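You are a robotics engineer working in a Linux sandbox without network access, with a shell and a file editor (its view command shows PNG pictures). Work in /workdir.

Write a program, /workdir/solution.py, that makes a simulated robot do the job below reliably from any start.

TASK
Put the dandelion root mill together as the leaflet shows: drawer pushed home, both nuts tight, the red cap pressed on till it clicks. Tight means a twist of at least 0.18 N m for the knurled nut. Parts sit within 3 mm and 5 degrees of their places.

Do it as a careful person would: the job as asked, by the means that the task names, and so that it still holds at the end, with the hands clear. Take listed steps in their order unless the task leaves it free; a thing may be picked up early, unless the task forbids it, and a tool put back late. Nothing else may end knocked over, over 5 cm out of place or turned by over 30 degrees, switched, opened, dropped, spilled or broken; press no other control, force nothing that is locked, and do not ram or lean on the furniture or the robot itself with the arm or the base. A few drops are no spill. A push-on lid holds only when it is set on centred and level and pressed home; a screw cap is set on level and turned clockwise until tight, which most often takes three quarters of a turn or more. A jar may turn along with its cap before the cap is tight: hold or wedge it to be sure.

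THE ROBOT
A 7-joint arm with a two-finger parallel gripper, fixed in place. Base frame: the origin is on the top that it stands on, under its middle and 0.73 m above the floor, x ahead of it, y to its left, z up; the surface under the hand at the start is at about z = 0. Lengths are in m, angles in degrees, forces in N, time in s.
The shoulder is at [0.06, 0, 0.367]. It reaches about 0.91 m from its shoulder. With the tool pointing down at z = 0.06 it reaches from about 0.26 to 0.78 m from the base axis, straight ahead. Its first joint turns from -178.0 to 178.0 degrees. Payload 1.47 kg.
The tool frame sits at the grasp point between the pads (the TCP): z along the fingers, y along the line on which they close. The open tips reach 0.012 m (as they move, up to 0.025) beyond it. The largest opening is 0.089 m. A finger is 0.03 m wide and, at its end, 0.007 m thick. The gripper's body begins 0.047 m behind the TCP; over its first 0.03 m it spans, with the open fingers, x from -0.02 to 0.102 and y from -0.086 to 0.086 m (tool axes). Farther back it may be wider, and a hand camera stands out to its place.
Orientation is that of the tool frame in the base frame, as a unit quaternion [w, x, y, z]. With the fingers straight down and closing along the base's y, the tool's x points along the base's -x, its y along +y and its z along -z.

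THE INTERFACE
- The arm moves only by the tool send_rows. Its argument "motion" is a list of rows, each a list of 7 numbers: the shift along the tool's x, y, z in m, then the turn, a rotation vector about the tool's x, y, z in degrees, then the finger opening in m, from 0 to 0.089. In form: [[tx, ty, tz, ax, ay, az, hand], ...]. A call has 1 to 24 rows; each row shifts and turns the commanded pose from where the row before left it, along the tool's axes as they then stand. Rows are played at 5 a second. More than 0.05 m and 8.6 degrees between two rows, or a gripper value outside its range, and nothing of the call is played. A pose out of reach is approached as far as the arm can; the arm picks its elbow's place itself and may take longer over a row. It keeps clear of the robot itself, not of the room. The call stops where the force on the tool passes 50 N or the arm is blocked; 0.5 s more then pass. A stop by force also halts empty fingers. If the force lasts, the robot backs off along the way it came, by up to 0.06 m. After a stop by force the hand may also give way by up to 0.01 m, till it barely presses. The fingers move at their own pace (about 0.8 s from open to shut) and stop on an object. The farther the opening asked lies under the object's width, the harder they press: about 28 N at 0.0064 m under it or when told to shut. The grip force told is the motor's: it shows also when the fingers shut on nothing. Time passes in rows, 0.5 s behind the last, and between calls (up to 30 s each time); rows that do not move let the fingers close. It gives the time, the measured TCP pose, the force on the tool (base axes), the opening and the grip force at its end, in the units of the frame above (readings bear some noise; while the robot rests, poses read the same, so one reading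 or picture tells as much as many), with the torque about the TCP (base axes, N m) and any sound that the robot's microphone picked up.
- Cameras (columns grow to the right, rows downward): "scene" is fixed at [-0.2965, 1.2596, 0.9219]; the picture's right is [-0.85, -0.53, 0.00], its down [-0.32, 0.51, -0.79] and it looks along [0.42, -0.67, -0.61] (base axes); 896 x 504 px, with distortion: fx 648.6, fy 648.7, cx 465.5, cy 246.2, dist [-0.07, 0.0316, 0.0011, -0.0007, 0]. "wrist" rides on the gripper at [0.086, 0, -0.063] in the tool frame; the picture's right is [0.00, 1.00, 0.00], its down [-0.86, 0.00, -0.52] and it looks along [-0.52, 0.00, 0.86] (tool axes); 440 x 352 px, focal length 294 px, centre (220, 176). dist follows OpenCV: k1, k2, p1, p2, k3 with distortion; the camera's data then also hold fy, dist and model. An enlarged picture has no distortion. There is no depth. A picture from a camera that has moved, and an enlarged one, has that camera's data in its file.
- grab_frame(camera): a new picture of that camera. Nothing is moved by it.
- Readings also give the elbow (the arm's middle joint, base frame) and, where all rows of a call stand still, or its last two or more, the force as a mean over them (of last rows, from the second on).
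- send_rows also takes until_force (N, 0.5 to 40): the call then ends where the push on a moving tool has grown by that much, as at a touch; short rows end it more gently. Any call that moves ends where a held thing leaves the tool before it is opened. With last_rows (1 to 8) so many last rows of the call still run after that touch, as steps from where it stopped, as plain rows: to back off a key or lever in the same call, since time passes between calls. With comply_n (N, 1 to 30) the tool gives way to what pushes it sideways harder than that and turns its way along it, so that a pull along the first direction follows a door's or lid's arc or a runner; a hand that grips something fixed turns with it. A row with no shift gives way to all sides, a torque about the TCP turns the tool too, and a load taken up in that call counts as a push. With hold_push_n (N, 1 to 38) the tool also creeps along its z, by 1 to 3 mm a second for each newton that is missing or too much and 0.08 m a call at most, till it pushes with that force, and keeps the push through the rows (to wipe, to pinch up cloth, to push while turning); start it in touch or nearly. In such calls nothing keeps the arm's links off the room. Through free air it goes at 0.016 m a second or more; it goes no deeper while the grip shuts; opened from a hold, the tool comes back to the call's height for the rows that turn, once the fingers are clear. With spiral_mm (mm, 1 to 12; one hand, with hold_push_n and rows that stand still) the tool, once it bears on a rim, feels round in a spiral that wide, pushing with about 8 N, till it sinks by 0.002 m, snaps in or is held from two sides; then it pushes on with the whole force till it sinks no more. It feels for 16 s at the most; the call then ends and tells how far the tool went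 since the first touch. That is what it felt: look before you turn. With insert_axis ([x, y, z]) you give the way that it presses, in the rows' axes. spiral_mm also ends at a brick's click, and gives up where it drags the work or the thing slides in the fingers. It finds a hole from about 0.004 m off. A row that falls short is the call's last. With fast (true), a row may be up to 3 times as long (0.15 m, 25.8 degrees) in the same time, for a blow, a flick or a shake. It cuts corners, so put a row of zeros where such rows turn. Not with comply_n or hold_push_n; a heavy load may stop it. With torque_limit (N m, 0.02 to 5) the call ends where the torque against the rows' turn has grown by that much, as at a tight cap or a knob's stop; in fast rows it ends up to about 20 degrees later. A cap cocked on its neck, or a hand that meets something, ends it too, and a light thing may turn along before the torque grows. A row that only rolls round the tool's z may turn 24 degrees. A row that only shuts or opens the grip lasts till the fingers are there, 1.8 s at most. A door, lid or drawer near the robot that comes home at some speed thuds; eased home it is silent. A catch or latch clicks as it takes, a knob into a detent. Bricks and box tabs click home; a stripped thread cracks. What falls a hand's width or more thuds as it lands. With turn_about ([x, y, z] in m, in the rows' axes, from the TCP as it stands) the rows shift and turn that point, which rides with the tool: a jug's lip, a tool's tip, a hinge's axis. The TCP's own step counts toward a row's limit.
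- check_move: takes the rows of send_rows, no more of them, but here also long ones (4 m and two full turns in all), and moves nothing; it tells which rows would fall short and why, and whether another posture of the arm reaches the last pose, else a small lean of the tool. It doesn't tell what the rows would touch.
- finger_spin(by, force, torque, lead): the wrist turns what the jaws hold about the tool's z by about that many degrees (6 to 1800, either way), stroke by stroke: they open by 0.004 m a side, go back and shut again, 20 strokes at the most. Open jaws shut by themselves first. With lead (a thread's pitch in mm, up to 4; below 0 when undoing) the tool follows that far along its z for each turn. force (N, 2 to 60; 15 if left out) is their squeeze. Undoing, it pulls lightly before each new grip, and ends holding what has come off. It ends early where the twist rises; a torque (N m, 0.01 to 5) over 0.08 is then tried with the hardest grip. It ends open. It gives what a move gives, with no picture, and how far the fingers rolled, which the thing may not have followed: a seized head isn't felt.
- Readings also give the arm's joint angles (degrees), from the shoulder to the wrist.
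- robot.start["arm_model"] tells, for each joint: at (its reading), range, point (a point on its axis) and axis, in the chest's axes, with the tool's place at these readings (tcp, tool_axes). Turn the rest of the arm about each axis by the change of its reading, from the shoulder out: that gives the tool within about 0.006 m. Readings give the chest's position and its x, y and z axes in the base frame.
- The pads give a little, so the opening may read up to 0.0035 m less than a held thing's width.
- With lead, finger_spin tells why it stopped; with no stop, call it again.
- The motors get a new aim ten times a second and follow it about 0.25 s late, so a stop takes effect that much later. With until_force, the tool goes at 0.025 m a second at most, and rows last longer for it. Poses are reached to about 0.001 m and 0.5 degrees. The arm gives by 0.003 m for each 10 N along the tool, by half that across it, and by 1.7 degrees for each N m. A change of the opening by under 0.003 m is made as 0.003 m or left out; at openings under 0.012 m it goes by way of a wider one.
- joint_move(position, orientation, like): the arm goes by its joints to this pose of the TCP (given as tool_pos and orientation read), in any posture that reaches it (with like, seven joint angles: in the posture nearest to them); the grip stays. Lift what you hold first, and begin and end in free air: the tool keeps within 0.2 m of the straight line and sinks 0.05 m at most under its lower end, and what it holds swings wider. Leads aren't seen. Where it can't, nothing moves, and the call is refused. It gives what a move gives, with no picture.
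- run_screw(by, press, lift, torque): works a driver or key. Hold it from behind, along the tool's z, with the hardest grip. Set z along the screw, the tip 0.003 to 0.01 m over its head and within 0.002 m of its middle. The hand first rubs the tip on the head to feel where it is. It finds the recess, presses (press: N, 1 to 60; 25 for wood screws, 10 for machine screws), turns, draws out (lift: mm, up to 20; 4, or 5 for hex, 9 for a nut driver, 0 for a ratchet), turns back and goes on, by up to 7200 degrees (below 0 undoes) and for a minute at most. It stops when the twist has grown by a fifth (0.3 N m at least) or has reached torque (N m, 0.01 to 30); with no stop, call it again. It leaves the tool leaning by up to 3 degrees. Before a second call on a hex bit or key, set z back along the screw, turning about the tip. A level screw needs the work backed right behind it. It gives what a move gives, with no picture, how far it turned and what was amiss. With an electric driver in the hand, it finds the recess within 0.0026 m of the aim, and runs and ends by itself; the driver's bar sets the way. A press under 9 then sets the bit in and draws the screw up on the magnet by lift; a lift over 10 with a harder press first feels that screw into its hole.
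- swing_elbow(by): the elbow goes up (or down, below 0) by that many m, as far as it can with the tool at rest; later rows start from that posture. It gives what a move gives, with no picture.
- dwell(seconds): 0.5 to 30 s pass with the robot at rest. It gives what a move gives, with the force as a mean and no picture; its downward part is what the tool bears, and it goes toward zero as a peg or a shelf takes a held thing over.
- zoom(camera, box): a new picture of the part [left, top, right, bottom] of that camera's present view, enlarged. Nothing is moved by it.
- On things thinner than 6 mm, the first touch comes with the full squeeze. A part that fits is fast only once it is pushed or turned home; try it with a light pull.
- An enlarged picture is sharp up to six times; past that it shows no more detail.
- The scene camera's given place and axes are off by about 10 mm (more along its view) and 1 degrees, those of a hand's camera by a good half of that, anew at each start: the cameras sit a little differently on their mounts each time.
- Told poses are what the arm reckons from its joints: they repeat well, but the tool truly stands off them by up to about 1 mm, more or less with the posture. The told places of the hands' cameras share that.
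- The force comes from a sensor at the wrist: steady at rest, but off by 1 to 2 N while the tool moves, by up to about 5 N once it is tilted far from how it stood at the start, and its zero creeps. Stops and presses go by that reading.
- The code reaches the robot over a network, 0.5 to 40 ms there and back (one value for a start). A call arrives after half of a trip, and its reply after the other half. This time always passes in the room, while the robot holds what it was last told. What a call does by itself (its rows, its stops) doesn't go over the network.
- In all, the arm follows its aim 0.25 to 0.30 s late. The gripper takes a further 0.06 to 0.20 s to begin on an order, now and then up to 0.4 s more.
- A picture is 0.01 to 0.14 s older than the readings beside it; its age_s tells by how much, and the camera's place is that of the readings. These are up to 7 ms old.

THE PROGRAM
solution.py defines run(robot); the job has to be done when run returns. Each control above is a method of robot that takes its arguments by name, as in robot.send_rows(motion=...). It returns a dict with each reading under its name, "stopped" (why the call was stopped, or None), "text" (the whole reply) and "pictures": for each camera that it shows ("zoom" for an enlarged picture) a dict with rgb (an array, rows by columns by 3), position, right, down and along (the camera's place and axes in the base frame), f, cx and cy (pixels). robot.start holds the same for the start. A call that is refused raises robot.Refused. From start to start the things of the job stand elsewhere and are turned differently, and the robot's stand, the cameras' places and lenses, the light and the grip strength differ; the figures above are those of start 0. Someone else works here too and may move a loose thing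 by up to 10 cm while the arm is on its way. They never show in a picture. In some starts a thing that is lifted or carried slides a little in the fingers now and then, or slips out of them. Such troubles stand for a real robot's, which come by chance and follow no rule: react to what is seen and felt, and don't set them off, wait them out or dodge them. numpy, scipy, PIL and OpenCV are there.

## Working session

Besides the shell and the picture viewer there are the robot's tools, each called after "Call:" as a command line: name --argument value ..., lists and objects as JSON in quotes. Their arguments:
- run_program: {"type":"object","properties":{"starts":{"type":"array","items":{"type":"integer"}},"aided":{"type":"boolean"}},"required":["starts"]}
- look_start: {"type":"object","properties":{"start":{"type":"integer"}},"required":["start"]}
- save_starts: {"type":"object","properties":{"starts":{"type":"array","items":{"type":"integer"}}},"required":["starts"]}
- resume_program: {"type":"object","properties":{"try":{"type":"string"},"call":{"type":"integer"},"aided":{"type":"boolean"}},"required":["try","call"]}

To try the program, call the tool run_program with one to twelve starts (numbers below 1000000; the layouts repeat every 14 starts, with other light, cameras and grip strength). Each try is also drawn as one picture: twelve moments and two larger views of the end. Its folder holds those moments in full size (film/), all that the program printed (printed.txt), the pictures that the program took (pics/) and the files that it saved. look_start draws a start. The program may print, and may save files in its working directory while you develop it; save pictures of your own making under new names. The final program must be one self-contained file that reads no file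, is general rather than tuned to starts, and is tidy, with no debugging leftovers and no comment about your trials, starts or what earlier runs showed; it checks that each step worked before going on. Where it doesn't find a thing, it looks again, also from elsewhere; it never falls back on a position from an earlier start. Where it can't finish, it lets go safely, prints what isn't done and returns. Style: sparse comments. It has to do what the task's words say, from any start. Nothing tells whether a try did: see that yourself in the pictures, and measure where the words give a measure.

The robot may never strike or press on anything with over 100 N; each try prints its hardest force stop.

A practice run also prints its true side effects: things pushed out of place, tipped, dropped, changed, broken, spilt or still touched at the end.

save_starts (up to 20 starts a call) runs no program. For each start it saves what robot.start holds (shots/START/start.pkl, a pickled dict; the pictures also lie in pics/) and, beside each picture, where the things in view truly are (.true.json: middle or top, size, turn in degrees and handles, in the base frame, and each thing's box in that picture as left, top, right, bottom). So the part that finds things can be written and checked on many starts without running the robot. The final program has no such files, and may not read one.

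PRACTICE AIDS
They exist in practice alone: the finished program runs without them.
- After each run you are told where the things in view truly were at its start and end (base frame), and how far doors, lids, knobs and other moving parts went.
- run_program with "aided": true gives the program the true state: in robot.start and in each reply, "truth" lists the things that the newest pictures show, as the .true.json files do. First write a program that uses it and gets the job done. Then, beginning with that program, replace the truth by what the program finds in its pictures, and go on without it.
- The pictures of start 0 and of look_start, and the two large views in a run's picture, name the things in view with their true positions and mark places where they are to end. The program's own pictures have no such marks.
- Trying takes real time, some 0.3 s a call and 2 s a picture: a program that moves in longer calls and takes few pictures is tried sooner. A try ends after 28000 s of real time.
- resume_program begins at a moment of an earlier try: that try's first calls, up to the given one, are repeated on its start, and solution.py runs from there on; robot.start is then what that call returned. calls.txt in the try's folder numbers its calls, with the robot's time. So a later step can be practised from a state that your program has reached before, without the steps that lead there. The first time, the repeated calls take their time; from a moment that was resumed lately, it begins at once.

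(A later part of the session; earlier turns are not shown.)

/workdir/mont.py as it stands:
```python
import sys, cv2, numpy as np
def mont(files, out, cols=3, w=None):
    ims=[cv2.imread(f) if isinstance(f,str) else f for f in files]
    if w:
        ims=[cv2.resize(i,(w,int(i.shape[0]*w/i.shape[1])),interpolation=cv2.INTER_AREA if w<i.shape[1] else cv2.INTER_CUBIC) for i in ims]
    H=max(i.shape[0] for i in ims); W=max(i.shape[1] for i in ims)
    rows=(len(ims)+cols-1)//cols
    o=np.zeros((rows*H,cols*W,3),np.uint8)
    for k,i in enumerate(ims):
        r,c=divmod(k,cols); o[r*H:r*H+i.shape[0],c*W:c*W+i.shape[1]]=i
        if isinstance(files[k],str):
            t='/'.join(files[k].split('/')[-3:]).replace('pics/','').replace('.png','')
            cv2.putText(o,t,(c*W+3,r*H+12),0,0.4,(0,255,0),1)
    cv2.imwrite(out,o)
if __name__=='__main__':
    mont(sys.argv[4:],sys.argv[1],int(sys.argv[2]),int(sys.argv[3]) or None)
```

View /workdir/tmp/m.png

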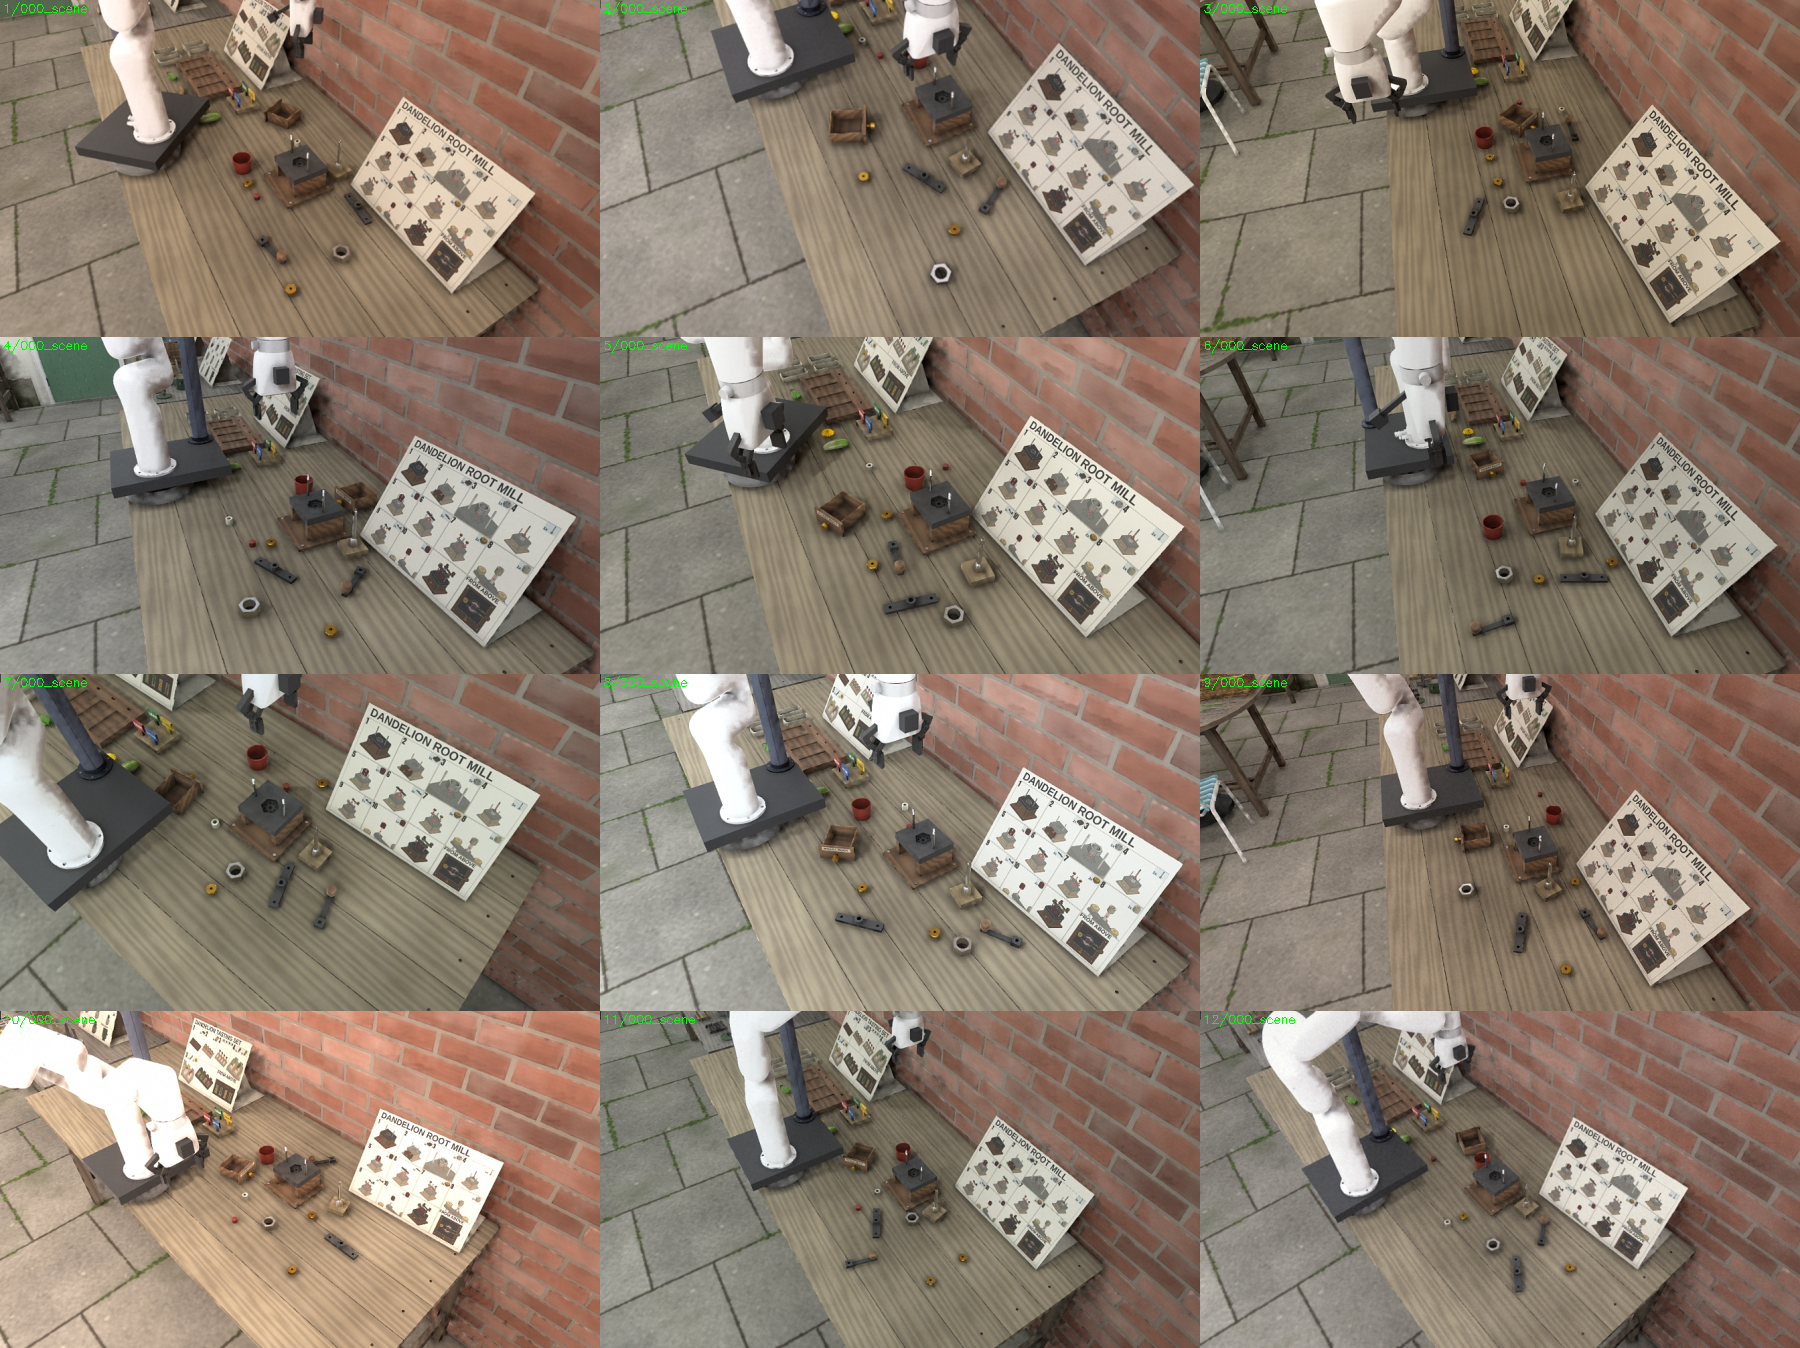

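View /workdir/tmp/m2.png

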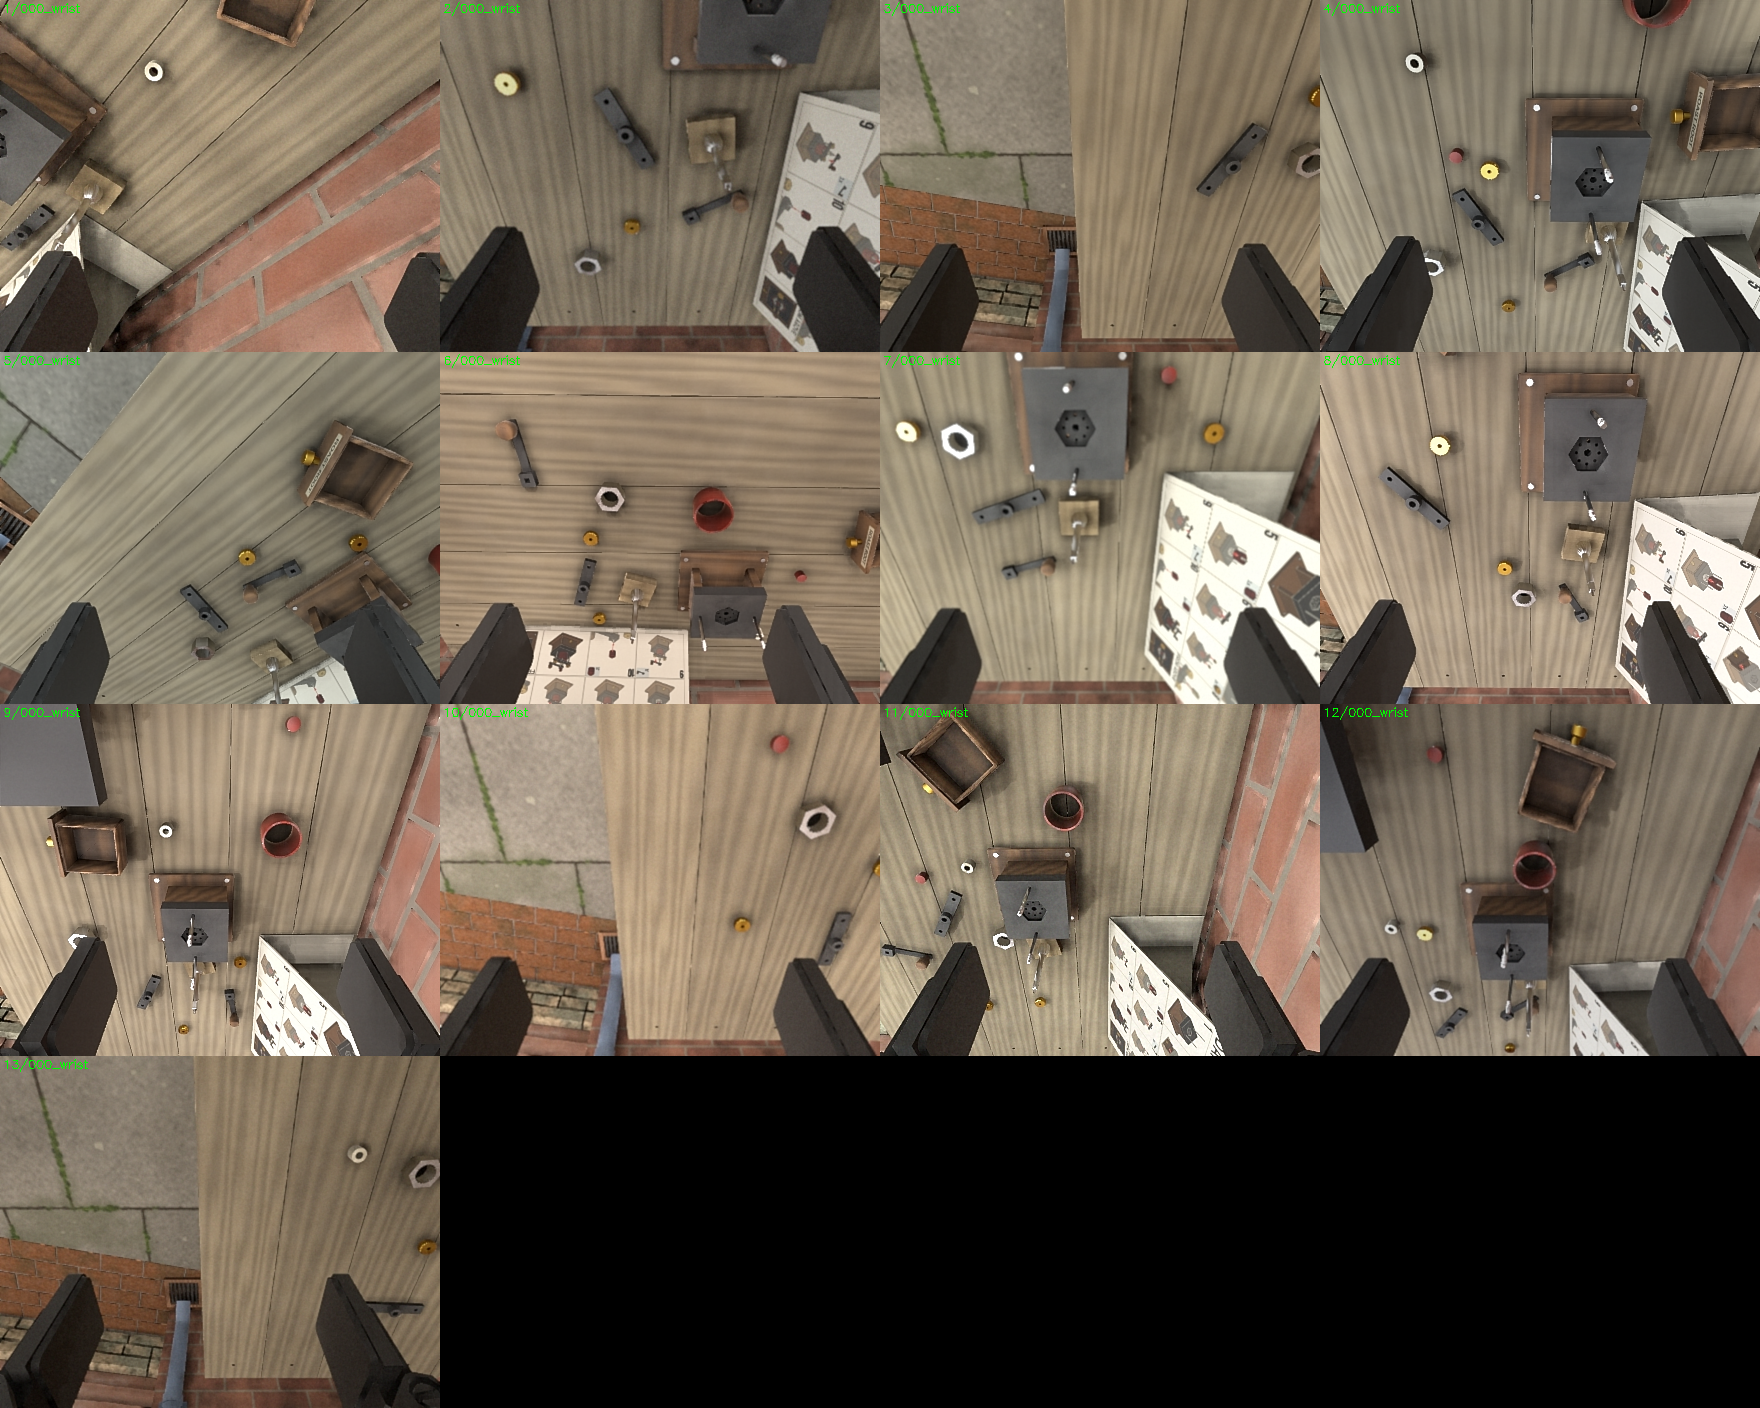

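```bash
cd /workdir; cat > solution.py <<'EOF'
import numpy as np, pickle
def run(robot):
    x0,y0,x1,y1=530,140,870,470
    for j in range(3):
        for i in range(2):
            robot.zoom(camera='scene', box=[x0+i*150,y0+j*105,x0+i*150+190,y0+j*105+120])
EOF
python3 - <<'EOF'
import pickle, json, numpy as np
np.set_printoptions(precision=3,suppress=True,linewidth=200)
for i in range(14):
    s=pickle.load(open(f'shots/{i}/start.pkl','rb'))
    print(i, s['tool_pos'], s['orientation'], s['joint angles'])
    for c in ('scene','wrist'):
        p=s['pictures'][c]
        print('   ',c,p['position'],p['along'],p['f'],p['cx'],p['cy'],p['rgb'].shape, p.get('dist'))
    t=json.load(open(f'shots/{i}/pics/000_scene.true.json'))['things']
    print('    ',[(x['name'].split()[-1],x['centre'][:2],x['yaw']) for x in t])
print(t)
EOF
```

```text
0 [0.1955, 0.3075, 0.3683] [-0.001, 0.0, 1.0, 0.001] [59.0, -27.8, 6.0, 136.2, 3.0, 71.5, -116.7]
    scene [-0.296  1.26   0.922] [ 0.423 -0.673 -0.607] 648.6 465.5 246.2 (504, 896, 3) [-0.07   0.032  0.001 -0.001  0.   ]
    wrist [0.11  0.306 0.431] [ 0.517  0.    -0.856] 293.8 220.0 176.0 (352, 440, 3) None
     [('drawer', [0.231, 0.592], 56.0), ('burr', [0.293, 0.183], 175.0), ('spindle', [0.494, 0.381], -105.0), ('hopper', [0.486, 0.571], -77.0), ('bridge', [0.397, 0.141], -107.0), ('collar', [0.268, 0.701], -103.0), ('crank', [0.192, 0.334], 146.0), ('nut', [0.203, 0.099], -96.0), ('nut', [0.289, 0.113], 96.0), ('cap', [0.357, 0.721], 24.0)]
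1 [0.467, 0.2526, 0.3151] [0.0, 0.0, 1.0, 0.0] [21.4, 2.5, 10.6, 116.1, -0.5, 61.5, -147.8]
    scene [ 0.754 -0.812  0.827] [-0.189  0.714 -0.674] 587.0 465.5 246.2 (504, 896, 3) [-0.07   0.032  0.001 -0.001  0.   ]
    wrist [0.382 0.253 0.378] [ 0.517  0.001 -0.856] 293.8 220.0 176.0 (352, 440, 3) None
     [('drawer', [0.369, 0.299], -109.0), ('burr', [0.697, -0.23], 21.0), ('spindle', [0.628, 0.07], -40.0), ('hopper', [0.337, 0.011], -75.0), ('bridge', [0.711, -0.062], -50.0), ('collar', [0.467, 0.17], 42.0), ('crank', [0.526, -0.263], -32.0), ('nut', [0.38, -0.057], -6.0), ('nut', [0.604, -0.358], 124.0), ('cap', [0.423, -0.097], 25.0), ('sign', [0.24, 0.347], -45.0), ('sign', [0.201, 0.307], -45.0), ('holder', [0.628, 0.07], -40.0), ('sign', [0.198, 0.389], -45.0), ('holder', [0.199, 0.348], -45.0), ('sign', [0.158, 0.349], -45.0)]
2 [0.4509, 0.2863, 0.3132] [0.0, -0.001, 1.0, 0.0] [26.3, 3.6, 10.2, 115.0, -0.7, 61.4, -143.3]
    scene [ 1.01  -0.023  0.963] [-0.47   0.237 -0.851] 648.6 465.5 246.2 (504, 896, 3) [-0.07   0.032  0.001 -0.001  0.   ]
    wrist [0.363 0.287 0.374] [ 0.517  0.    -0.856] 293.8 220.0 176.0 (352, 440, 3) None
     [('drawer', [0.312, 0.133], 157.0), ('burr', [0.772, 0.16], -78.0), ('spindle', [0.538, 0.352], 7.0), ('hopper', [0.16, 0.406], 25.0), ('bridge', [0.531, 0.239], 28.0), ('collar', [0.008, 0.283], -77.0), ('crank', [0.654, 0.368], 119.0), ('nut', [0.692, 0.239], -32.0), ('nut', [0.466, 0.101], -10.0), ('cap', [0.088, 0.31], 91.0), ('holder', [0.538, 0.352], 7.0), ('leaflet', [0.686, 0.56], 1.0)]
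3 [0.4589, -0.064, 0.3106] [0.001, -0.001, 1.0, 0.0] [-97.1, -53.1, 69.4, 127.9, 49.2, 81.5, 131.1]
    scene [1.198 0.074 0.876] [-0.657  0.172 -0.734] 577.4 465.5 246.2 (504, 896, 3) [-0.07   0.032  0.001 -0.001  0.   ]
    wrist [ 0.373 -0.065  0.373] [ 0.518  0.002 -0.855] 293.8 220.0 176.0 (352, 440, 3) None
     [('drawer', [0.25, 0.336], 127.0), ('burr', [0.571, 0.224], -25.0), ('spindle', [0.598, 0.385], 1.0), ('hopper', [0.303, 0.204], -88.0), ('bridge', [0.578, 0.119], 152.0), ('collar', [0.217, 0.494], 68.0), ('crank', [0.317, 0.493], 175.0), ('nut', [0.38, 0.205], 122.0), ('nut', [0.481, 0.207], 30.0), ('cap', [0.136, 0.363], -124.0)]
4 [0.3125, 0.3103, 0.3155] [0.0, 0.0, 1.0, 0.0] [44.6, -12.6, 5.9, 132.1, 1.5, 60.3, -130.4]
    scene [ 1.222 -0.018  0.648] [-0.758  0.365 -0.54 ] 576.6 465.5 246.2 (504, 896, 3) [-0.07   0.032  0.001 -0.001  0.   ]
    wrist [0.225 0.31  0.378] [ 0.518  0.001 -0.855] 293.8 220.0 176.0 (352, 440, 3) None
     [('drawer', [0.354, 0.533], 5.0), ('burr', [0.637, 0.113], 99.0), ('spindle', [0.551, 0.416], -5.0), ('hopper', [0.225, 0.424], 166.0), ('bridge', [0.54, 0.207], -153.0), ('collar', [0.296, 0.159], -76.0), ('crank', [0.657, 0.357], -55.0), ('nut', [0.444, 0.233], 124.0), ('nut', [0.763, 0.243], -100.0), ('cap', [0.422, 0.188], -32.0), ('holder', [0.551, 0.416], -5.0), ('sign', [-0.025, 0.359], 0.0), ('sign', [-0.025, 0.415], 0.0)]
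5 [0.3021, -0.2946, 0.3212] [0.0, -0.001, 1.0, -0.001] [-56.8, -16.7, 5.8, 135.0, 1.8, 61.5, 127.7]
    scene [ 0.775 -0.832  0.818] [-0.241  0.683 -0.69 ] 645.2 465.5 246.2 (504, 896, 3) [-0.07   0.032  0.001 -0.001  0.   ]
    wrist [ 0.216 -0.294  0.384] [ 0.517 -0.001 -0.856] 293.8 220.0 176.0 (352, 440, 3) None
     [('drawer', [0.344, -0.14], -20.0), ('burr', [0.707, -0.331], 6.0), ('spindle', [0.73, -0.197], -53.0), ('hopper', [0.487, 0.059], 35.0), ('bridge', [0.608, -0.325], 33.0), ('collar', [0.336, 0.081], 151.0), ('crank', [0.534, -0.216], -58.0), ('nut', [0.459, -0.091], 116.0), ('nut', [0.488, -0.257], 131.0), ('cap', [0.552, 0.156], 58.0)]
6 [0.0614, -0.4937, 0.374] [0.001, 0.003, 1.0, -0.001] [-89.2, 3.0, -0.6, 105.7, 0.1, 71.2, 90.4]
    scene [ 0.022 -1.151  0.781] [ 0.218  0.718 -0.661] 577.1 465.5 246.2 (504, 896, 3) [-0.07   0.032  0.001 -0.001  0.   ]
    wrist [-0.024 -0.493  0.436] [ 0.518 -0.005 -0.855] 293.8 220.0 176.0 (352, 440, 3) None
     [('drawer', [0.246, -0.108], 11.0), ('burr', [0.177, -0.567], -63.0), ('spindle', [0.377, -0.531], -108.0), ('hopper', [0.192, -0.406], -84.0), ('bridge', [0.369, -0.634], 162.0), ('collar', [0.506, -0.272], 11.0), ('crank', [0.111, -0.696], -175.0), ('nut', [0.46, -0.613], 178.0), ('nut', [0.257, -0.607], 51.0), ('cap', [0.343, -0.22], 84.0)]
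7 [0.3316, 0.4016, 0.3636] [0.0, 0.0, 1.0, 0.0] [50.1, 1.7, 6.0, 108.9, -0.2, 69.4, -123.9]
    scene [ 0.781 -0.046  0.948] [-0.331  0.411 -0.85 ] 648.6 465.5 246.2 (504, 896, 3) [-0.07   0.032  0.001 -0.001  0.   ]
    wrist [0.246 0.402 0.426] [ 0.517 -0.002 -0.856] 293.8 220.0 176.0 (352, 440, 3) None
     [('drawer', [0.062, 0.287], -170.0), ('burr', [0.349, 0.207], 81.0), ('spindle', [0.469, 0.366], 0.0), ('hopper', [0.149, 0.503], -126.0), ('bridge', [0.456, 0.253], -70.0), ('collar', [0.208, 0.276], -87.0), ('crank', [0.574, 0.273], 108.0), ('nut', [0.342, 0.554], -20.0), ('nut', [0.337, 0.138], 110.0), ('cap', [0.271, 0.485], 126.0), ('holder', [0.469, 0.366], 0.0), ('leaflet', [0.61, 0.591], 0.0)]
8 [0.4086, 0.3105, 0.3534] [0.0, 0.001, 1.0, 0.0] [35.9, -1.4, 5.8, 114.2, 0.2, 67.3, -138.4]
    scene [ 1.131 -0.112  0.861] [-0.623  0.398 -0.674] 648.6 465.5 246.2 (504, 896, 3) [-0.07   0.032  0.001 -0.001  0.   ]
    wrist [0.323 0.31  0.416] [ 0.517 -0.001 -0.856] 293.8 220.0 176.0 (352, 440, 3) None
     [('drawer', [0.26, 0.197], 49.0), ('burr', [0.708, 0.286], 110.0), ('spindle', [0.592, 0.387], -8.0), ('hopper', [0.155, 0.322], 87.0), ('bridge', [0.516, 0.122], 40.0), ('collar', [0.2, 0.452], 154.0), ('crank', [0.733, 0.38], -151.0), ('nut', [0.429, 0.177], 67.0), ('nut', [0.645, 0.254], 45.0), ('cap', [0.29, 0.41], -101.0), ('holder', [0.592, 0.387], -8.0)]
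9 [0.1144, 0.3695, 0.3893] [0.0, 0.0, 1.0, 0.0] [70.9, -20.7, 9.1, 127.0, 3.4, 73.4, -101.5]
    scene [1.101 0.041 0.846] [-0.679  0.211 -0.703] 506.0 465.5 246.2 (504, 896, 3) [-0.07   0.032  0.001 -0.001  0.   ]
    wrist [0.027 0.369 0.452] [ 0.516  0.001 -0.856] 293.8 220.0 176.0 (352, 440, 3) None
     [('drawer', [0.226, 0.147], -5.0), ('burr', [0.44, 0.084], -134.0), ('spindle', [0.506, 0.32], 14.0), ('hopper', [0.207, 0.459], 161.0), ('bridge', [0.616, 0.196], 156.0), ('collar', [0.206, 0.278], 143.0), ('crank', [0.656, 0.393], 9.0), ('nut', [0.507, 0.408], -74.0), ('nut', [0.755, 0.27], 158.0), ('cap', [0.054, 0.464], -179.0), ('sign', [-0.075, 0.365], 0.0), ('sign', [-0.075, 0.309], 0.0), ('sign', [-0.135, 0.365], 0.0), ('sign', [-0.135, 0.309], 0.0), ('holder', [-0.105, 0.337], 0.0)]
10 [0.4382, -0.028, 0.335] [0.0, 0.0, 1.0, 0.0] [69.6, -42.1, -60.1, 131.1, -36.7, 76.4, -152.6]
    scene [ 1.233 -0.373  1.053] [-0.505  0.533 -0.679] 648.6 465.5 246.2 (504, 896, 3) [-0.07   0.032  0.001 -0.001  0.   ]
    wrist [ 0.351 -0.028  0.398] [ 0.517 -0.001 -0.856] 293.8 220.0 176.0 (352, 440, 3) None
     [('drawer', [0.227, 0.271], 105.0), ('burr', [0.491, 0.18], 143.0), ('spindle', [0.6, 0.393], 16.0), ('hopper', [0.24, 0.393], 72.0), ('bridge', [0.713, 0.276], -180.0), ('collar', [0.338, 0.207], -161.0), ('crank', [0.397, 0.525], -123.0), ('nut', [0.565, 0.302], 66.0), ('nut', [0.674, 0.109], 155.0), ('cap', [0.397, 0.114], -65.0)]
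11 [0.1608, 0.4821, 0.4013] [0.0, 0.0, 1.0, 0.001] [72.9, 2.5, 5.5, 101.8, -0.2, 75.7, -101.6]
    scene [ 1.236 -0.229  1.182] [-0.581  0.379 -0.721] 648.6 465.5 246.2 (504, 896, 3) [-0.07   0.032  0.001 -0.001  0.   ]
    wrist [0.075 0.483 0.464] [ 0.517  0.    -0.856] 293.8 220.0 176.0 (352, 440, 3) None
     [('drawer', [0.149, 0.271], 37.0), ('burr', [0.493, 0.284], -93.0), ('spindle', [0.511, 0.366], 13.0), ('hopper', [0.212, 0.429], -81.0), ('bridge', [0.437, 0.178], -31.0), ('collar', [0.323, 0.248], -126.0), ('crank', [0.542, 0.063], 74.0), ('nut', [0.719, 0.202], 76.0), ('nut', [0.707, 0.334], -82.0), ('cap', [0.348, 0.157], 35.0), ('sign', [-0.075, 0.415], 0.0), ('sign', [-0.075, 0.359], 0.0)]
12 [0.0752, 0.414, 0.3494] [0.0, 0.0, 1.0, 0.0] [80.4, -11.4, 7.0, 125.3, 1.5, 66.0, -93.4]
    scene [ 1.132 -0.197  1.186] [-0.504  0.418 -0.755] 648.6 465.5 246.2 (504, 896, 3) [-0.07   0.032  0.001 -0.001  0.   ]
    wrist [-0.01   0.414  0.412] [ 0.517 -0.001 -0.856] 293.8 220.0 176.0 (352, 440, 3) None
     [('drawer', [0.07, 0.446], -109.0), ('burr', [0.499, 0.216], 161.0), ('spindle', [0.451, 0.399], 2.0), ('hopper', [0.195, 0.409], -12.0), ('bridge', [0.62, 0.213], -36.0), ('collar', [0.329, 0.158], 59.0), ('crank', [0.559, 0.374], 130.0), ('nut', [0.712, 0.344], 156.0), ('nut', [0.342, 0.213], 17.0), ('cap', [0.046, 0.286], 92.0), ('sign', [-0.125, 0.415], 0.0), ('sign', [-0.125, 0.359], 0.0), ('sign', [-0.185, 0.415], 0.0), ('sign', [-0.185, 0.359], 0.0), ('holder', [-0.155, 0.387], 0.0), ('heart', [-0.12, 0.242], 84.0)]
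13 [0.4566, -0.0763, 0.3414] [0.0, 0.0, 1.0, 0.0] [-99.5, -53.4, 66.0, 124.4, 47.4, 86.2, 129.6]
    scene [ 1.196 -0.192  0.701] [-0.674  0.488 -0.555] 611.8 465.5 246.2 (504, 896, 3) [-0.07   0.032  0.001 -0.001  0.   ]
    wrist [ 0.37  -0.075  0.404] [ 0.518  0.002 -0.856] 293.8 220.0 176.0 (352, 440, 3) None
     [('drawer', [0.202, 0.278], 10.0), ('burr', [0.515, 0.22], -55.0), ('spindle', [0.585, 0.355], 6.0), ('hopper', [0.105, 0.402], 147.0), ('bridge', [0.794, 0.266], -93.0), ('collar', [0.491, 0.122], 95.0), ('crank', [0.748, 0.401], 139.0), ('nut', [0.647, 0.277], -13.0), ('nut', [0.314, 0.219], -118.0), ('cap', [0.053, 0.259], -56.0)]
[{'name': 'grounds drawer', 'centre': [0.202, 0.278, 0.024], 'size': [0.1, 0.118, 0.048], 'yaw': 10.0, 'tilt': 0, 'foot_top_z': [0.0, 0.048], 'box': [332, 208, 398, 259]}, {'name': 'ring burr', 'centre': [0.515, 0.22, 0.011], 'size': [0.04, 0.046, 0.021], 'yaw': -55.0, 'tilt': 0, 'foot_top_z': [0.0, 0.021], 'box': [408, 317, 434, 345]}, {'name': 'burr spindle', 'centre': [0.585, 0.355, 0.073], 'size': [0.025, 0.025, 0.121], 'yaw': 6.0, 'tilt': 0, 'foot_top_z': [0.012, 0.133], 'box': [502, 264, 518, 322]}, {'name': 'mill hopper', 'centre': [0.105, 0.402, 0.023], 'size': [0.06, 0.058, 0.046], 'yaw': 147.0, 'tilt': 0, 'foot_top_z': [0.0, 0.046], 'box': [377, 182, 404, 212]}, {'name': 'bearing bridge', 'centre': [0.794, 0.266, 0.01], 'size': [0.12, 0.022, 0.02], 'yaw': -93.0, 'tilt': 0, 'foot_top_z': [0.0, 0.02], 'box': [515, 403, 590, 453]}, {'name': 'spacer collar', 'centre': [0.491, 0.122, 0.008], 'size': [0.02, 0.02, 0.016], 'yaw': 95.0, 'tilt': 0, 'foot_top_z': [0.0, 0.016], 'box': [356, 340, 369, 355]}, {'name': 'mill crank', 'centre': [0.748, 0.401, 0.017], 'size': [0.101, 0.024, 0.034], 'yaw': 139.0, 'tilt': 0, 'foot_top_z':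 [0.0, 0.034], 'box': [589, 334, 608, 395]}, {'name': 'knurled nut', 'centre': [0.647, 0.277, 0.008], 'size': [0.026, 0.026, 0.015], 'yaw': -13.0, 'tilt': 0, 'foot_top_z': [0.0, 0.015], 'box': [488, 354, 505, 370]}, {'name': 'knurled nut', 'centre': [0.314, 0.219, 0.008], 'size': [0.026, 0.026, 0.015], 'yaw': -118.0, 'tilt': 0, 'foot_top_z': [0.0, 0.015], 'box': [356, 268, 371, 281]}, {'name': 'spindle cap', 'centre': [0.053, 0.259, 0.009], 'size': [0.018, 0.018, 0.017], 'yaw': -56.0, 'tilt': 0, 'foot_top_z': [0.0, 0.017], 'box': [319, 207, 329, 218]}]
```

Call:
run_program --starts '[4]' --aided true

```text
start 4: the program ran to its end; ended at 0 s after 6 calls; force stops 0; side effects: none; picture: runs/003_start4/film.png
truly, at the start (base frame, m): grounds drawer middle [0.354, 0.533, 0.024], turned 5.0 degrees; ring burr middle [0.637, 0.113, 0.011], turned 99.0 degrees; burr spindle middle [0.551, 0.416, 0.073], turned -5.0 degrees; mill hopper middle [0.225, 0.424, 0.023], turned 166.0 degrees; bearing bridge middle [0.54, 0.207, 0.01], turned -153.0 degrees; spacer collar middle [0.296, 0.159, 0.008], turned -76.0 degrees; mill crank middle [0.657, 0.357, 0.017], turned -55.0 degrees; knurled nut middle [0.444, 0.233, 0.008], turned 124.0 degrees; knurled nut middle [0.763, 0.243, 0.008], turned -100.0 degrees; spindle cap middle [0.422, 0.188, 0.009], turned -32.0 degrees; spindle holder middle [0.551, 0.416, 0.01], turned -5.0 degrees; lettuce sign middle [-0.025, 0.359, 0.038], turned 0.0 degrees; flower sign middle [-0.025, 0.415, 0.038], turned 0.0 degrees
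truly, at the end (base frame, m): grounds drawer middle [0.354, 0.533, 0.024], turned 5.0 degrees; ring burr middle [0.637, 0.113, 0.011], turned 99.0 degrees; burr spindle middle [0.551, 0.416, 0.073], turned -5.0 degrees; mill hopper middle [0.225, 0.424, 0.023], turned 166.0 degrees; bearing bridge middle [0.54, 0.207, 0.01], turned -153.0 degrees; spacer collar middle [0.296, 0.159, 0.008], turned -76.0 degrees; mill crank middle [0.657, 0.357, 0.017], turned -55.0 degrees; knurled nut middle [0.444, 0.233, 0.008], turned 124.0 degrees; knurled nut middle [0.763, 0.243, 0.008], turned -100.0 degrees; spindle cap middle [0.422, 0.188, 0.009], turned -32.0 degrees; spindle holder middle [0.551, 0.416, 0.01], turned -5.0 degrees; lettuce sign middle [-0.025, 0.359, 0.038], turned 0.0 degrees; flower sign middle [-0.025, 0.415, 0.038], turned 0.0 degrees
```

```bash
cd /workdir; python3 mont.py tmp/m.png 2 0 runs/003_start4/pics/00[1-6]_zoom.png
```

```text
(no output)
```

View /workdir/tmp/m.png

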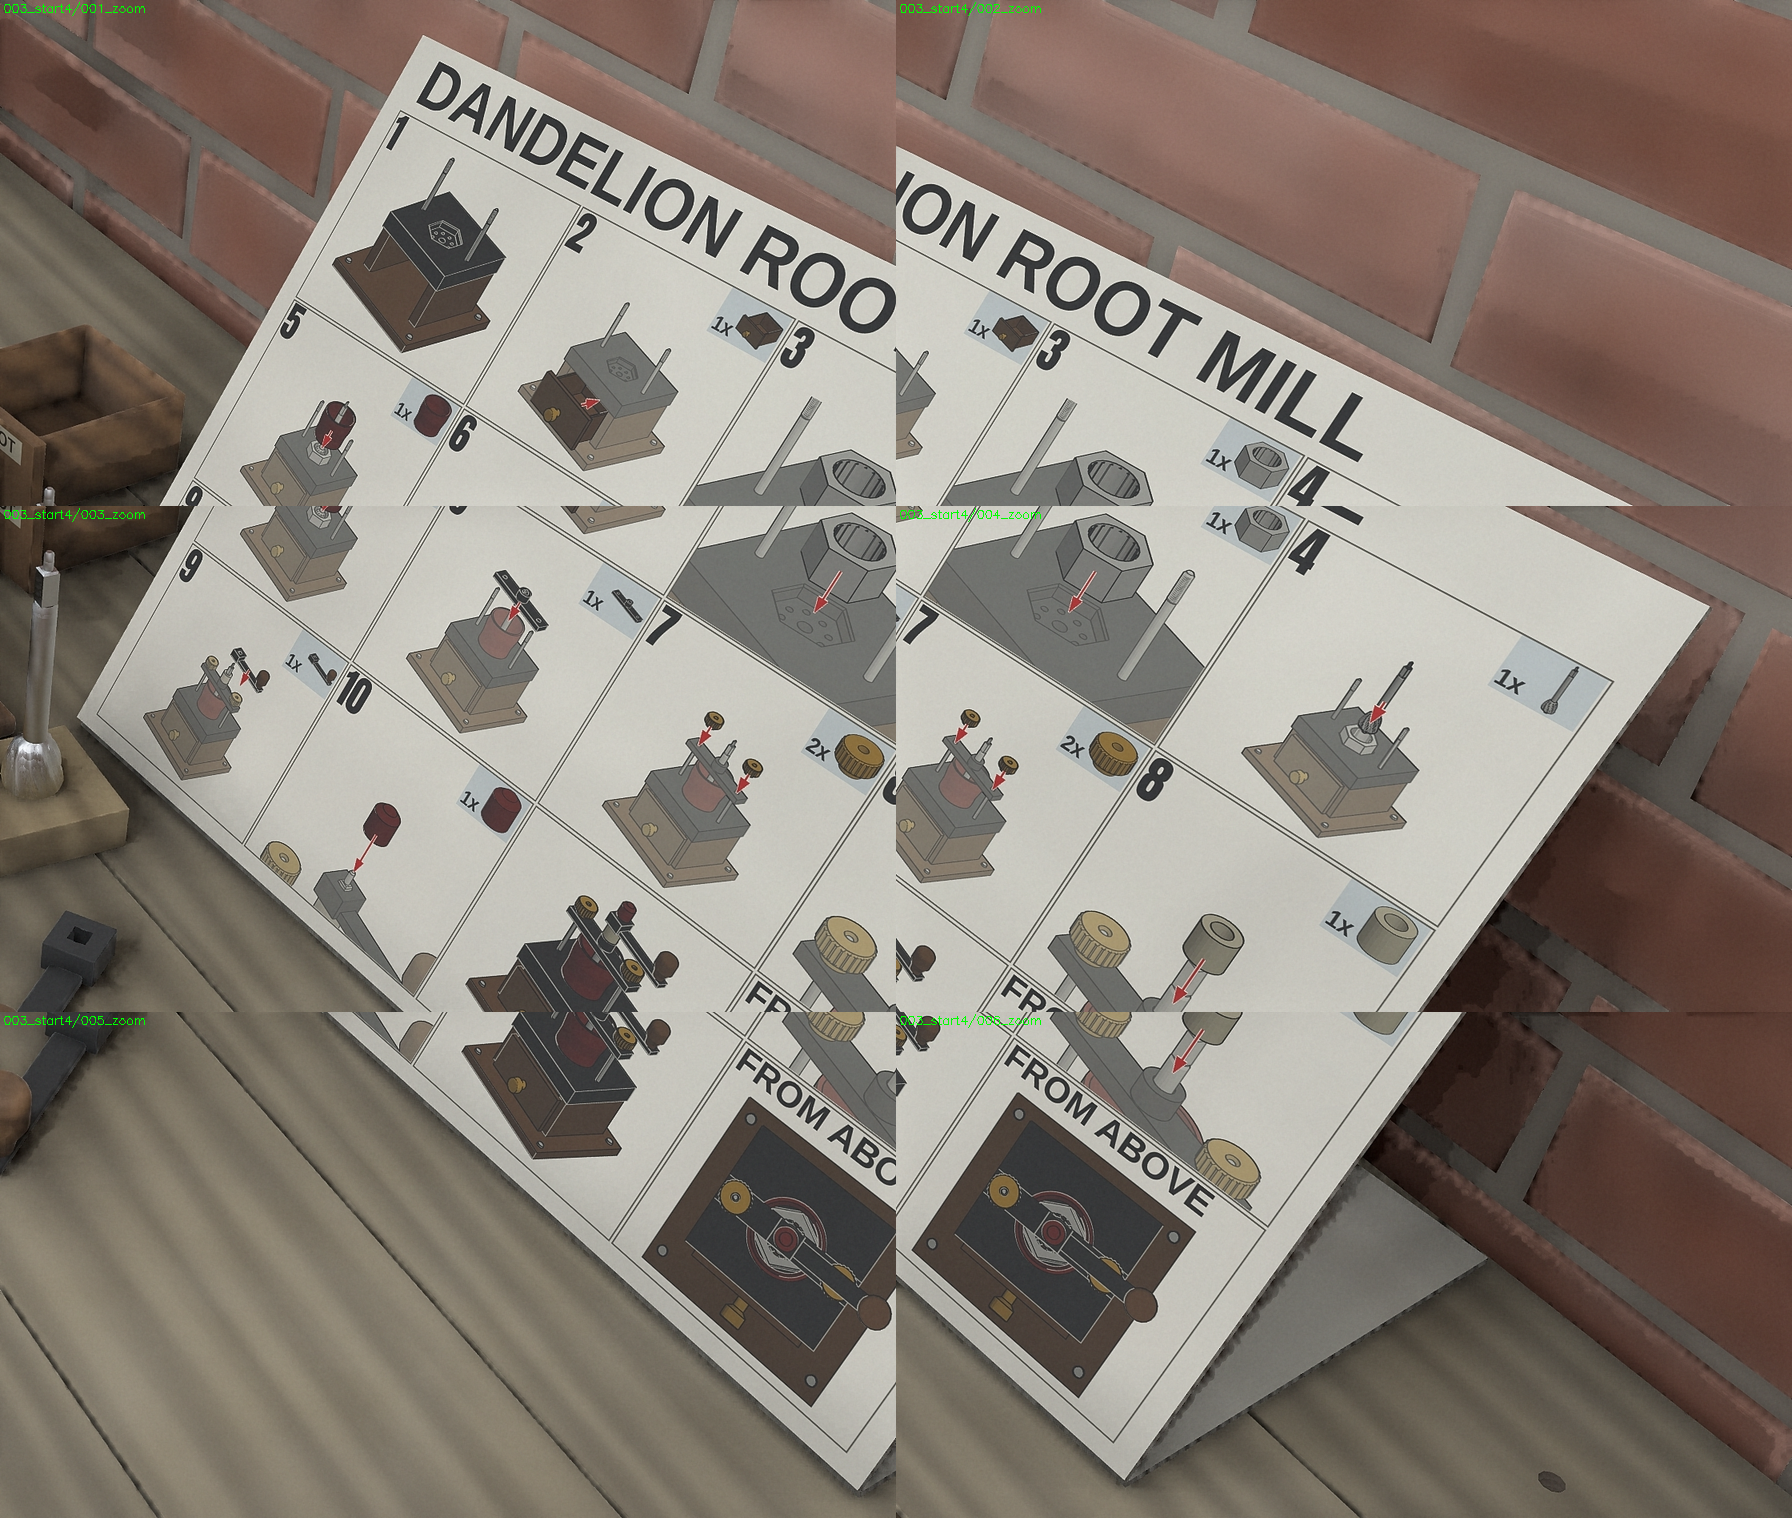

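```bash
cd /workdir
cat > solution.py <<'EOF'
import numpy as np, pickle, time
from scipy.spatial.transform import Rotation as Rot
np.set_printoptions(precision=4,suppress=True,linewidth=200)
def qR(q): return Rot.from_quat([q[1],q[2],q[3],q[0]]).as_matrix()
def down(yaw,tilt=0):
    return Rot.from_euler('z',yaw,degrees=True).as_matrix()@np.diag([-1.,1,-1])@Rot.from_euler('y',tilt,degrees=True).as_matrix()
class A:
    def __init__(s,robot): s.r=robot; s.up(robot.start); s.log=[]
    def up(s,r):
        s.last=r; s.p=np.array(r['tool_pos']); s.R=qR(r['orientation'])
    def go(s,p,R,g=0.089):
        p=np.array(p,float)
        rv=Rot.from_matrix(s.R.T@R).as_rotvec()
        n=int(max(1,np.ceil(np.linalg.norm(p-s.p)/0.04),np.ceil(np.degrees(np.linalg.norm(rv))/8)))
        rows=[];Rk=s.R.copy()
        for k in range(n):
            rows.append([*(Rk.T@(p-s.p)/n),*np.degrees(rv/n),g]); Rk=Rk@Rot.from_rotvec(rv/n).as_matrix()
        for k in range(0,n,24):
            r=s.r.send_rows(motion=[[float(x) for x in q] for q in rows[k:k+24]])
        s.up(r)
        print('go',p,'err',(s.p-p)*1000,np.degrees(Rot.from_matrix(R.T@s.R).as_rotvec()),r['stopped'],r['clock'],list(r['pictures']),r['joint angles'])
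    def look(s,name,t,yaw,d,tilt,zooms):
        R=down(yaw,tilt)
        al=R@np.array([-0.517,0,0.856])
        p=np.array(t)-al*d-R@np.array([0.086,0,-0.063])
        s.go([s.p[0],s.p[1],max(s.p[2],0.2)],s.R)
        s.go([p[0],p[1],max(p[2],0.2)],R); s.go(p,R)
        for z in zooms:
            if z==1:
                r=s.r.grab_frame(camera='wrist'); pic=r['pictures']['wrist']
            else:
                r=s.r.zoom(camera='wrist',box=[220-220/z,176-176/z,220+220/z,176+176/z]); pic=r['pictures']['zoom']
            s.log.append(dict(name=name,pic=dict(pic),p=s.p,R=s.R,q=s.last['joint angles']))
        return r
def run(robot):
    a=A(robot)
    m=[0.40,0.41,0.08]
    r=a.look('mill',m,0,0.25,0,[1,2]); print(r.keys(), r['text']); print(a.last.keys(), a.last['text'])
    a.look('mill',m,0,0.25,31,[1,2])
    a.look('mill',m,45,0.25,0,[1,2])
    a.look('mill',m,90,0.25,0,[1,2])
    a.look('mill',m,90,0.25,31,[1,2])
    a.look('mill',m,130,0.25,0,[1,2])
    a.look('mill',m,0,0.30,-20,[1,2])
    a.look('mill',m,-45,0.25,0,[1,2])
    a.look('mill',m,-90,0.25,0,[1,2])
    a.look('mill',m,-90,0.35,15,[1,3])
    T={t['name']:t for t in robot.start['truth']}
    for n,z in [('grounds drawer',1.5),('spacer collar',6),('spindle cap',6),('mill hopper',3),('burr spindle',2),('mill crank',2.5),('ring burr',4),('knurled nut',6),('bearing bridge',2)]:
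        for yaw,tilt in [(0,0),(0,31),(-70 if T[n]['centre'][1]>0.5 else 70,0)]:
            a.look(n,T[n]['centre'],yaw,0.25 if n!='burr spindle' else 0.3,tilt,[z])
    pickle.dump(a.log,open('log.pkl','wb'))
EOF
```

```text
(no output)
```

Call:
run_program --starts '[0]' --aided true

```text
start 0: the program ran to its end; ended at 128 s after 158 calls; force stops 0; side effects: none; picture: runs/004_start0/film.png
truly, at the start (base frame, m): grounds drawer middle [0.231, 0.592, 0.024], turned 56.0 degrees; ring burr middle [0.293, 0.183, 0.011], turned 175.0 degrees; burr spindle middle [0.494, 0.381, 0.073], turned -105.0 degrees; mill hopper middle [0.486, 0.571, 0.023], turned -77.0 degrees; bearing bridge middle [0.397, 0.141, 0.01], turned -107.0 degrees; spacer collar middle [0.268, 0.701, 0.008], turned -103.0 degrees; mill crank middle [0.192, 0.334, 0.017], turned 146.0 degrees; knurled nut middle [0.203, 0.099, 0.008], turned -96.0 degrees; knurled nut middle [0.289, 0.113, 0.008], turned 96.0 degrees; spindle cap middle [0.357, 0.721, 0.009], turned 24.0 degrees
truly, at the end (base frame, m): grounds drawer middle [0.231, 0.592, 0.024], turned 56.0 degrees; ring burr middle [0.293, 0.183, 0.011], turned 175.0 degrees; burr spindle middle [0.494, 0.381, 0.073], turned -105.0 degrees; mill hopper middle [0.486, 0.571, 0.023], turned -77.0 degrees; bearing bridge middle [0.397, 0.141, 0.01], turned -107.0 degrees; spacer collar middle [0.268, 0.701, 0.008], turned -103.0 degrees; mill crank middle [0.192, 0.334, 0.017], turned 146.0 degrees; knurled nut middle [0.203, 0.099, 0.008], turned -96.0 degrees; knurled nut middle [0.289, 0.113, 0.008], turned 96.0 degrees; spindle cap middle [0.357, 0.721, 0.009], turned 24.0 degrees; mill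 leaflet middle [0.55, 0.075, 0.133], turned -89.0 degrees; spindle holder middle [0.494, 0.381, 0.01], turned -105.0 degrees
[0.2778 0.1422 0.2   ] err [-0.3 -0.2  0.1] [ 0.1311 -0.188   0.0002] None 106.6 [] [-71.5, 97.3, 109.5, 160.5, -74.0, 103.3, -160.1]
go [0.2457 0.113  0.2   ] err [ 0.55  0.2  -0.1 ] [-0.1146  0.     -0.2292] None 109.0 [] [-85.4, 93.4, 113.4, 168.5, -67.7, 97.8, -96.3]
go [0.2457 0.113  0.159 ] err [ 0.65  0.2  40.8 ] [-0.2292  0.     -0.3438] None 109.7 [] [-85.4, 93.5, 113.4, 168.5, -67.7, 97.8, -96.4]
go [0.2464 0.1132 0.2   ] err [ 0.   0.  -0.2] [0. 0. 0.] None 110.5 [] [-85.4, 93.5, 113.4, 168.5, -67.7, 97.8, -96.4]
go [0.3297 0.113  0.2   ] err [-0.2983 -0.5    -0.1   ] [0.0798 0.1034 0.1411] None 111.9 [] [-64.7, 87.8, 98.2, 131.0, -53.4, 105.9, -107.6]
go [0.3297 0.113  0.1597] err [0.1017 0.3    0.0923] [0.0492 0.3242 0.2514] None 112.8 [] [-64.9, 89.2, 92.4, 131.9, -58.4, 102.9, -109.0]
go [0.3298 0.1133 0.2   ] err [-0.3 -0.3  0.1] [-0.0802 -0.3617 -0.1411] None 113.8 [] [-64.6, 87.8, 98.2, 131.0, -53.4, 105.8, -107.6]
go [0.2742 0.0724 0.2   ] err [0.3924 0.2417 0.7   ] [0.     0.     0.1098] None 116.3 [] [-90.4, 104.5, 111.6, 166.0, -72.4, 109.2, -174.1]
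go [0.2742 0.0724 0.159 ] err [ 0.1924 -0.2583 14.6   ] [-0.1596  0.0281  0.3633] None 117.3 [] [-92.6, 110.5, 103.8, 167.9, -80.9, 112.8, -175.1]
go [0.2744 0.0721 0.2   ] err [-0.4 -0.1  0.7] [ 0.3189 -0.0571 -0.094 ] None 118.0 [] [-90.8, 104.0, 111.7, 166.2, -72.2, 108.8, -174.2]
go [0.3538 0.141  0.2   ] err [-0.05  0.4  -0.1 ] [ 0.1146  0.2292 -0.1146] None 120.4 [] [-68.9, 88.0, 105.3, 148.4, -75.6, 96.4, -99.6]
go [0.3538 0.141  0.161 ] err [-0.15  0.4  -1.2 ] [ 0.      0.1146 -0.3438] None 121.1 [] [-70.1, 88.7, 97.7, 150.3, -82.6, 92.7, -99.9]
go [0.3536 0.1414 0.2   ] err [-0.5  0.   1.1] [-0.2285 -0.2299 -0.0002] None 122.1 [] [-69.3, 88.1, 105.5, 148.8, -75.7, 96.1, -99.8]
go [0.4377 0.141  0.2   ] err [ 0.6017 -0.7    -0.7   ] [-0.1716  0.3242  0.1902] None 123.4 [] [-47.5, 85.8, 95.7, 105.8, -56.2, 109.4, -115.2]
go [0.4377 0.141  0.1617] err [-0.1983  0.3    -0.2077] [ 0.1902 -0.1481  0.1717] None 124.3 [] [-47.9, 88.5, 92.4, 107.4, -60.4, 106.8, -115.7]
go [0.4375 0.1413 0.2   ] err [ 0.3 -0.5  0.5] [-0.0309 -0.2511  0.1108] None 125.0 [] [-47.7, 85.2, 95.7, 106.4, -56.3, 108.9, -115.0]
go [0.3822 0.1004 0.2   ] err [-0.1076 -0.1583  0.3   ] [-0.3378 -0.5163 -0.4627] None 127.5 [] [-68.3, 111.6, 110.2, 145.7, -85.8, 118.5, -175.8]
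go [0.3822 0.1004 0.161 ] err [-0.6076  1.1417 20.3   ] [0.122  0.2253 0.3633] None 128.3 [] [-67.6, 117.8, 108.2, 146.8, -91.7, 123.0, -175.4]
```

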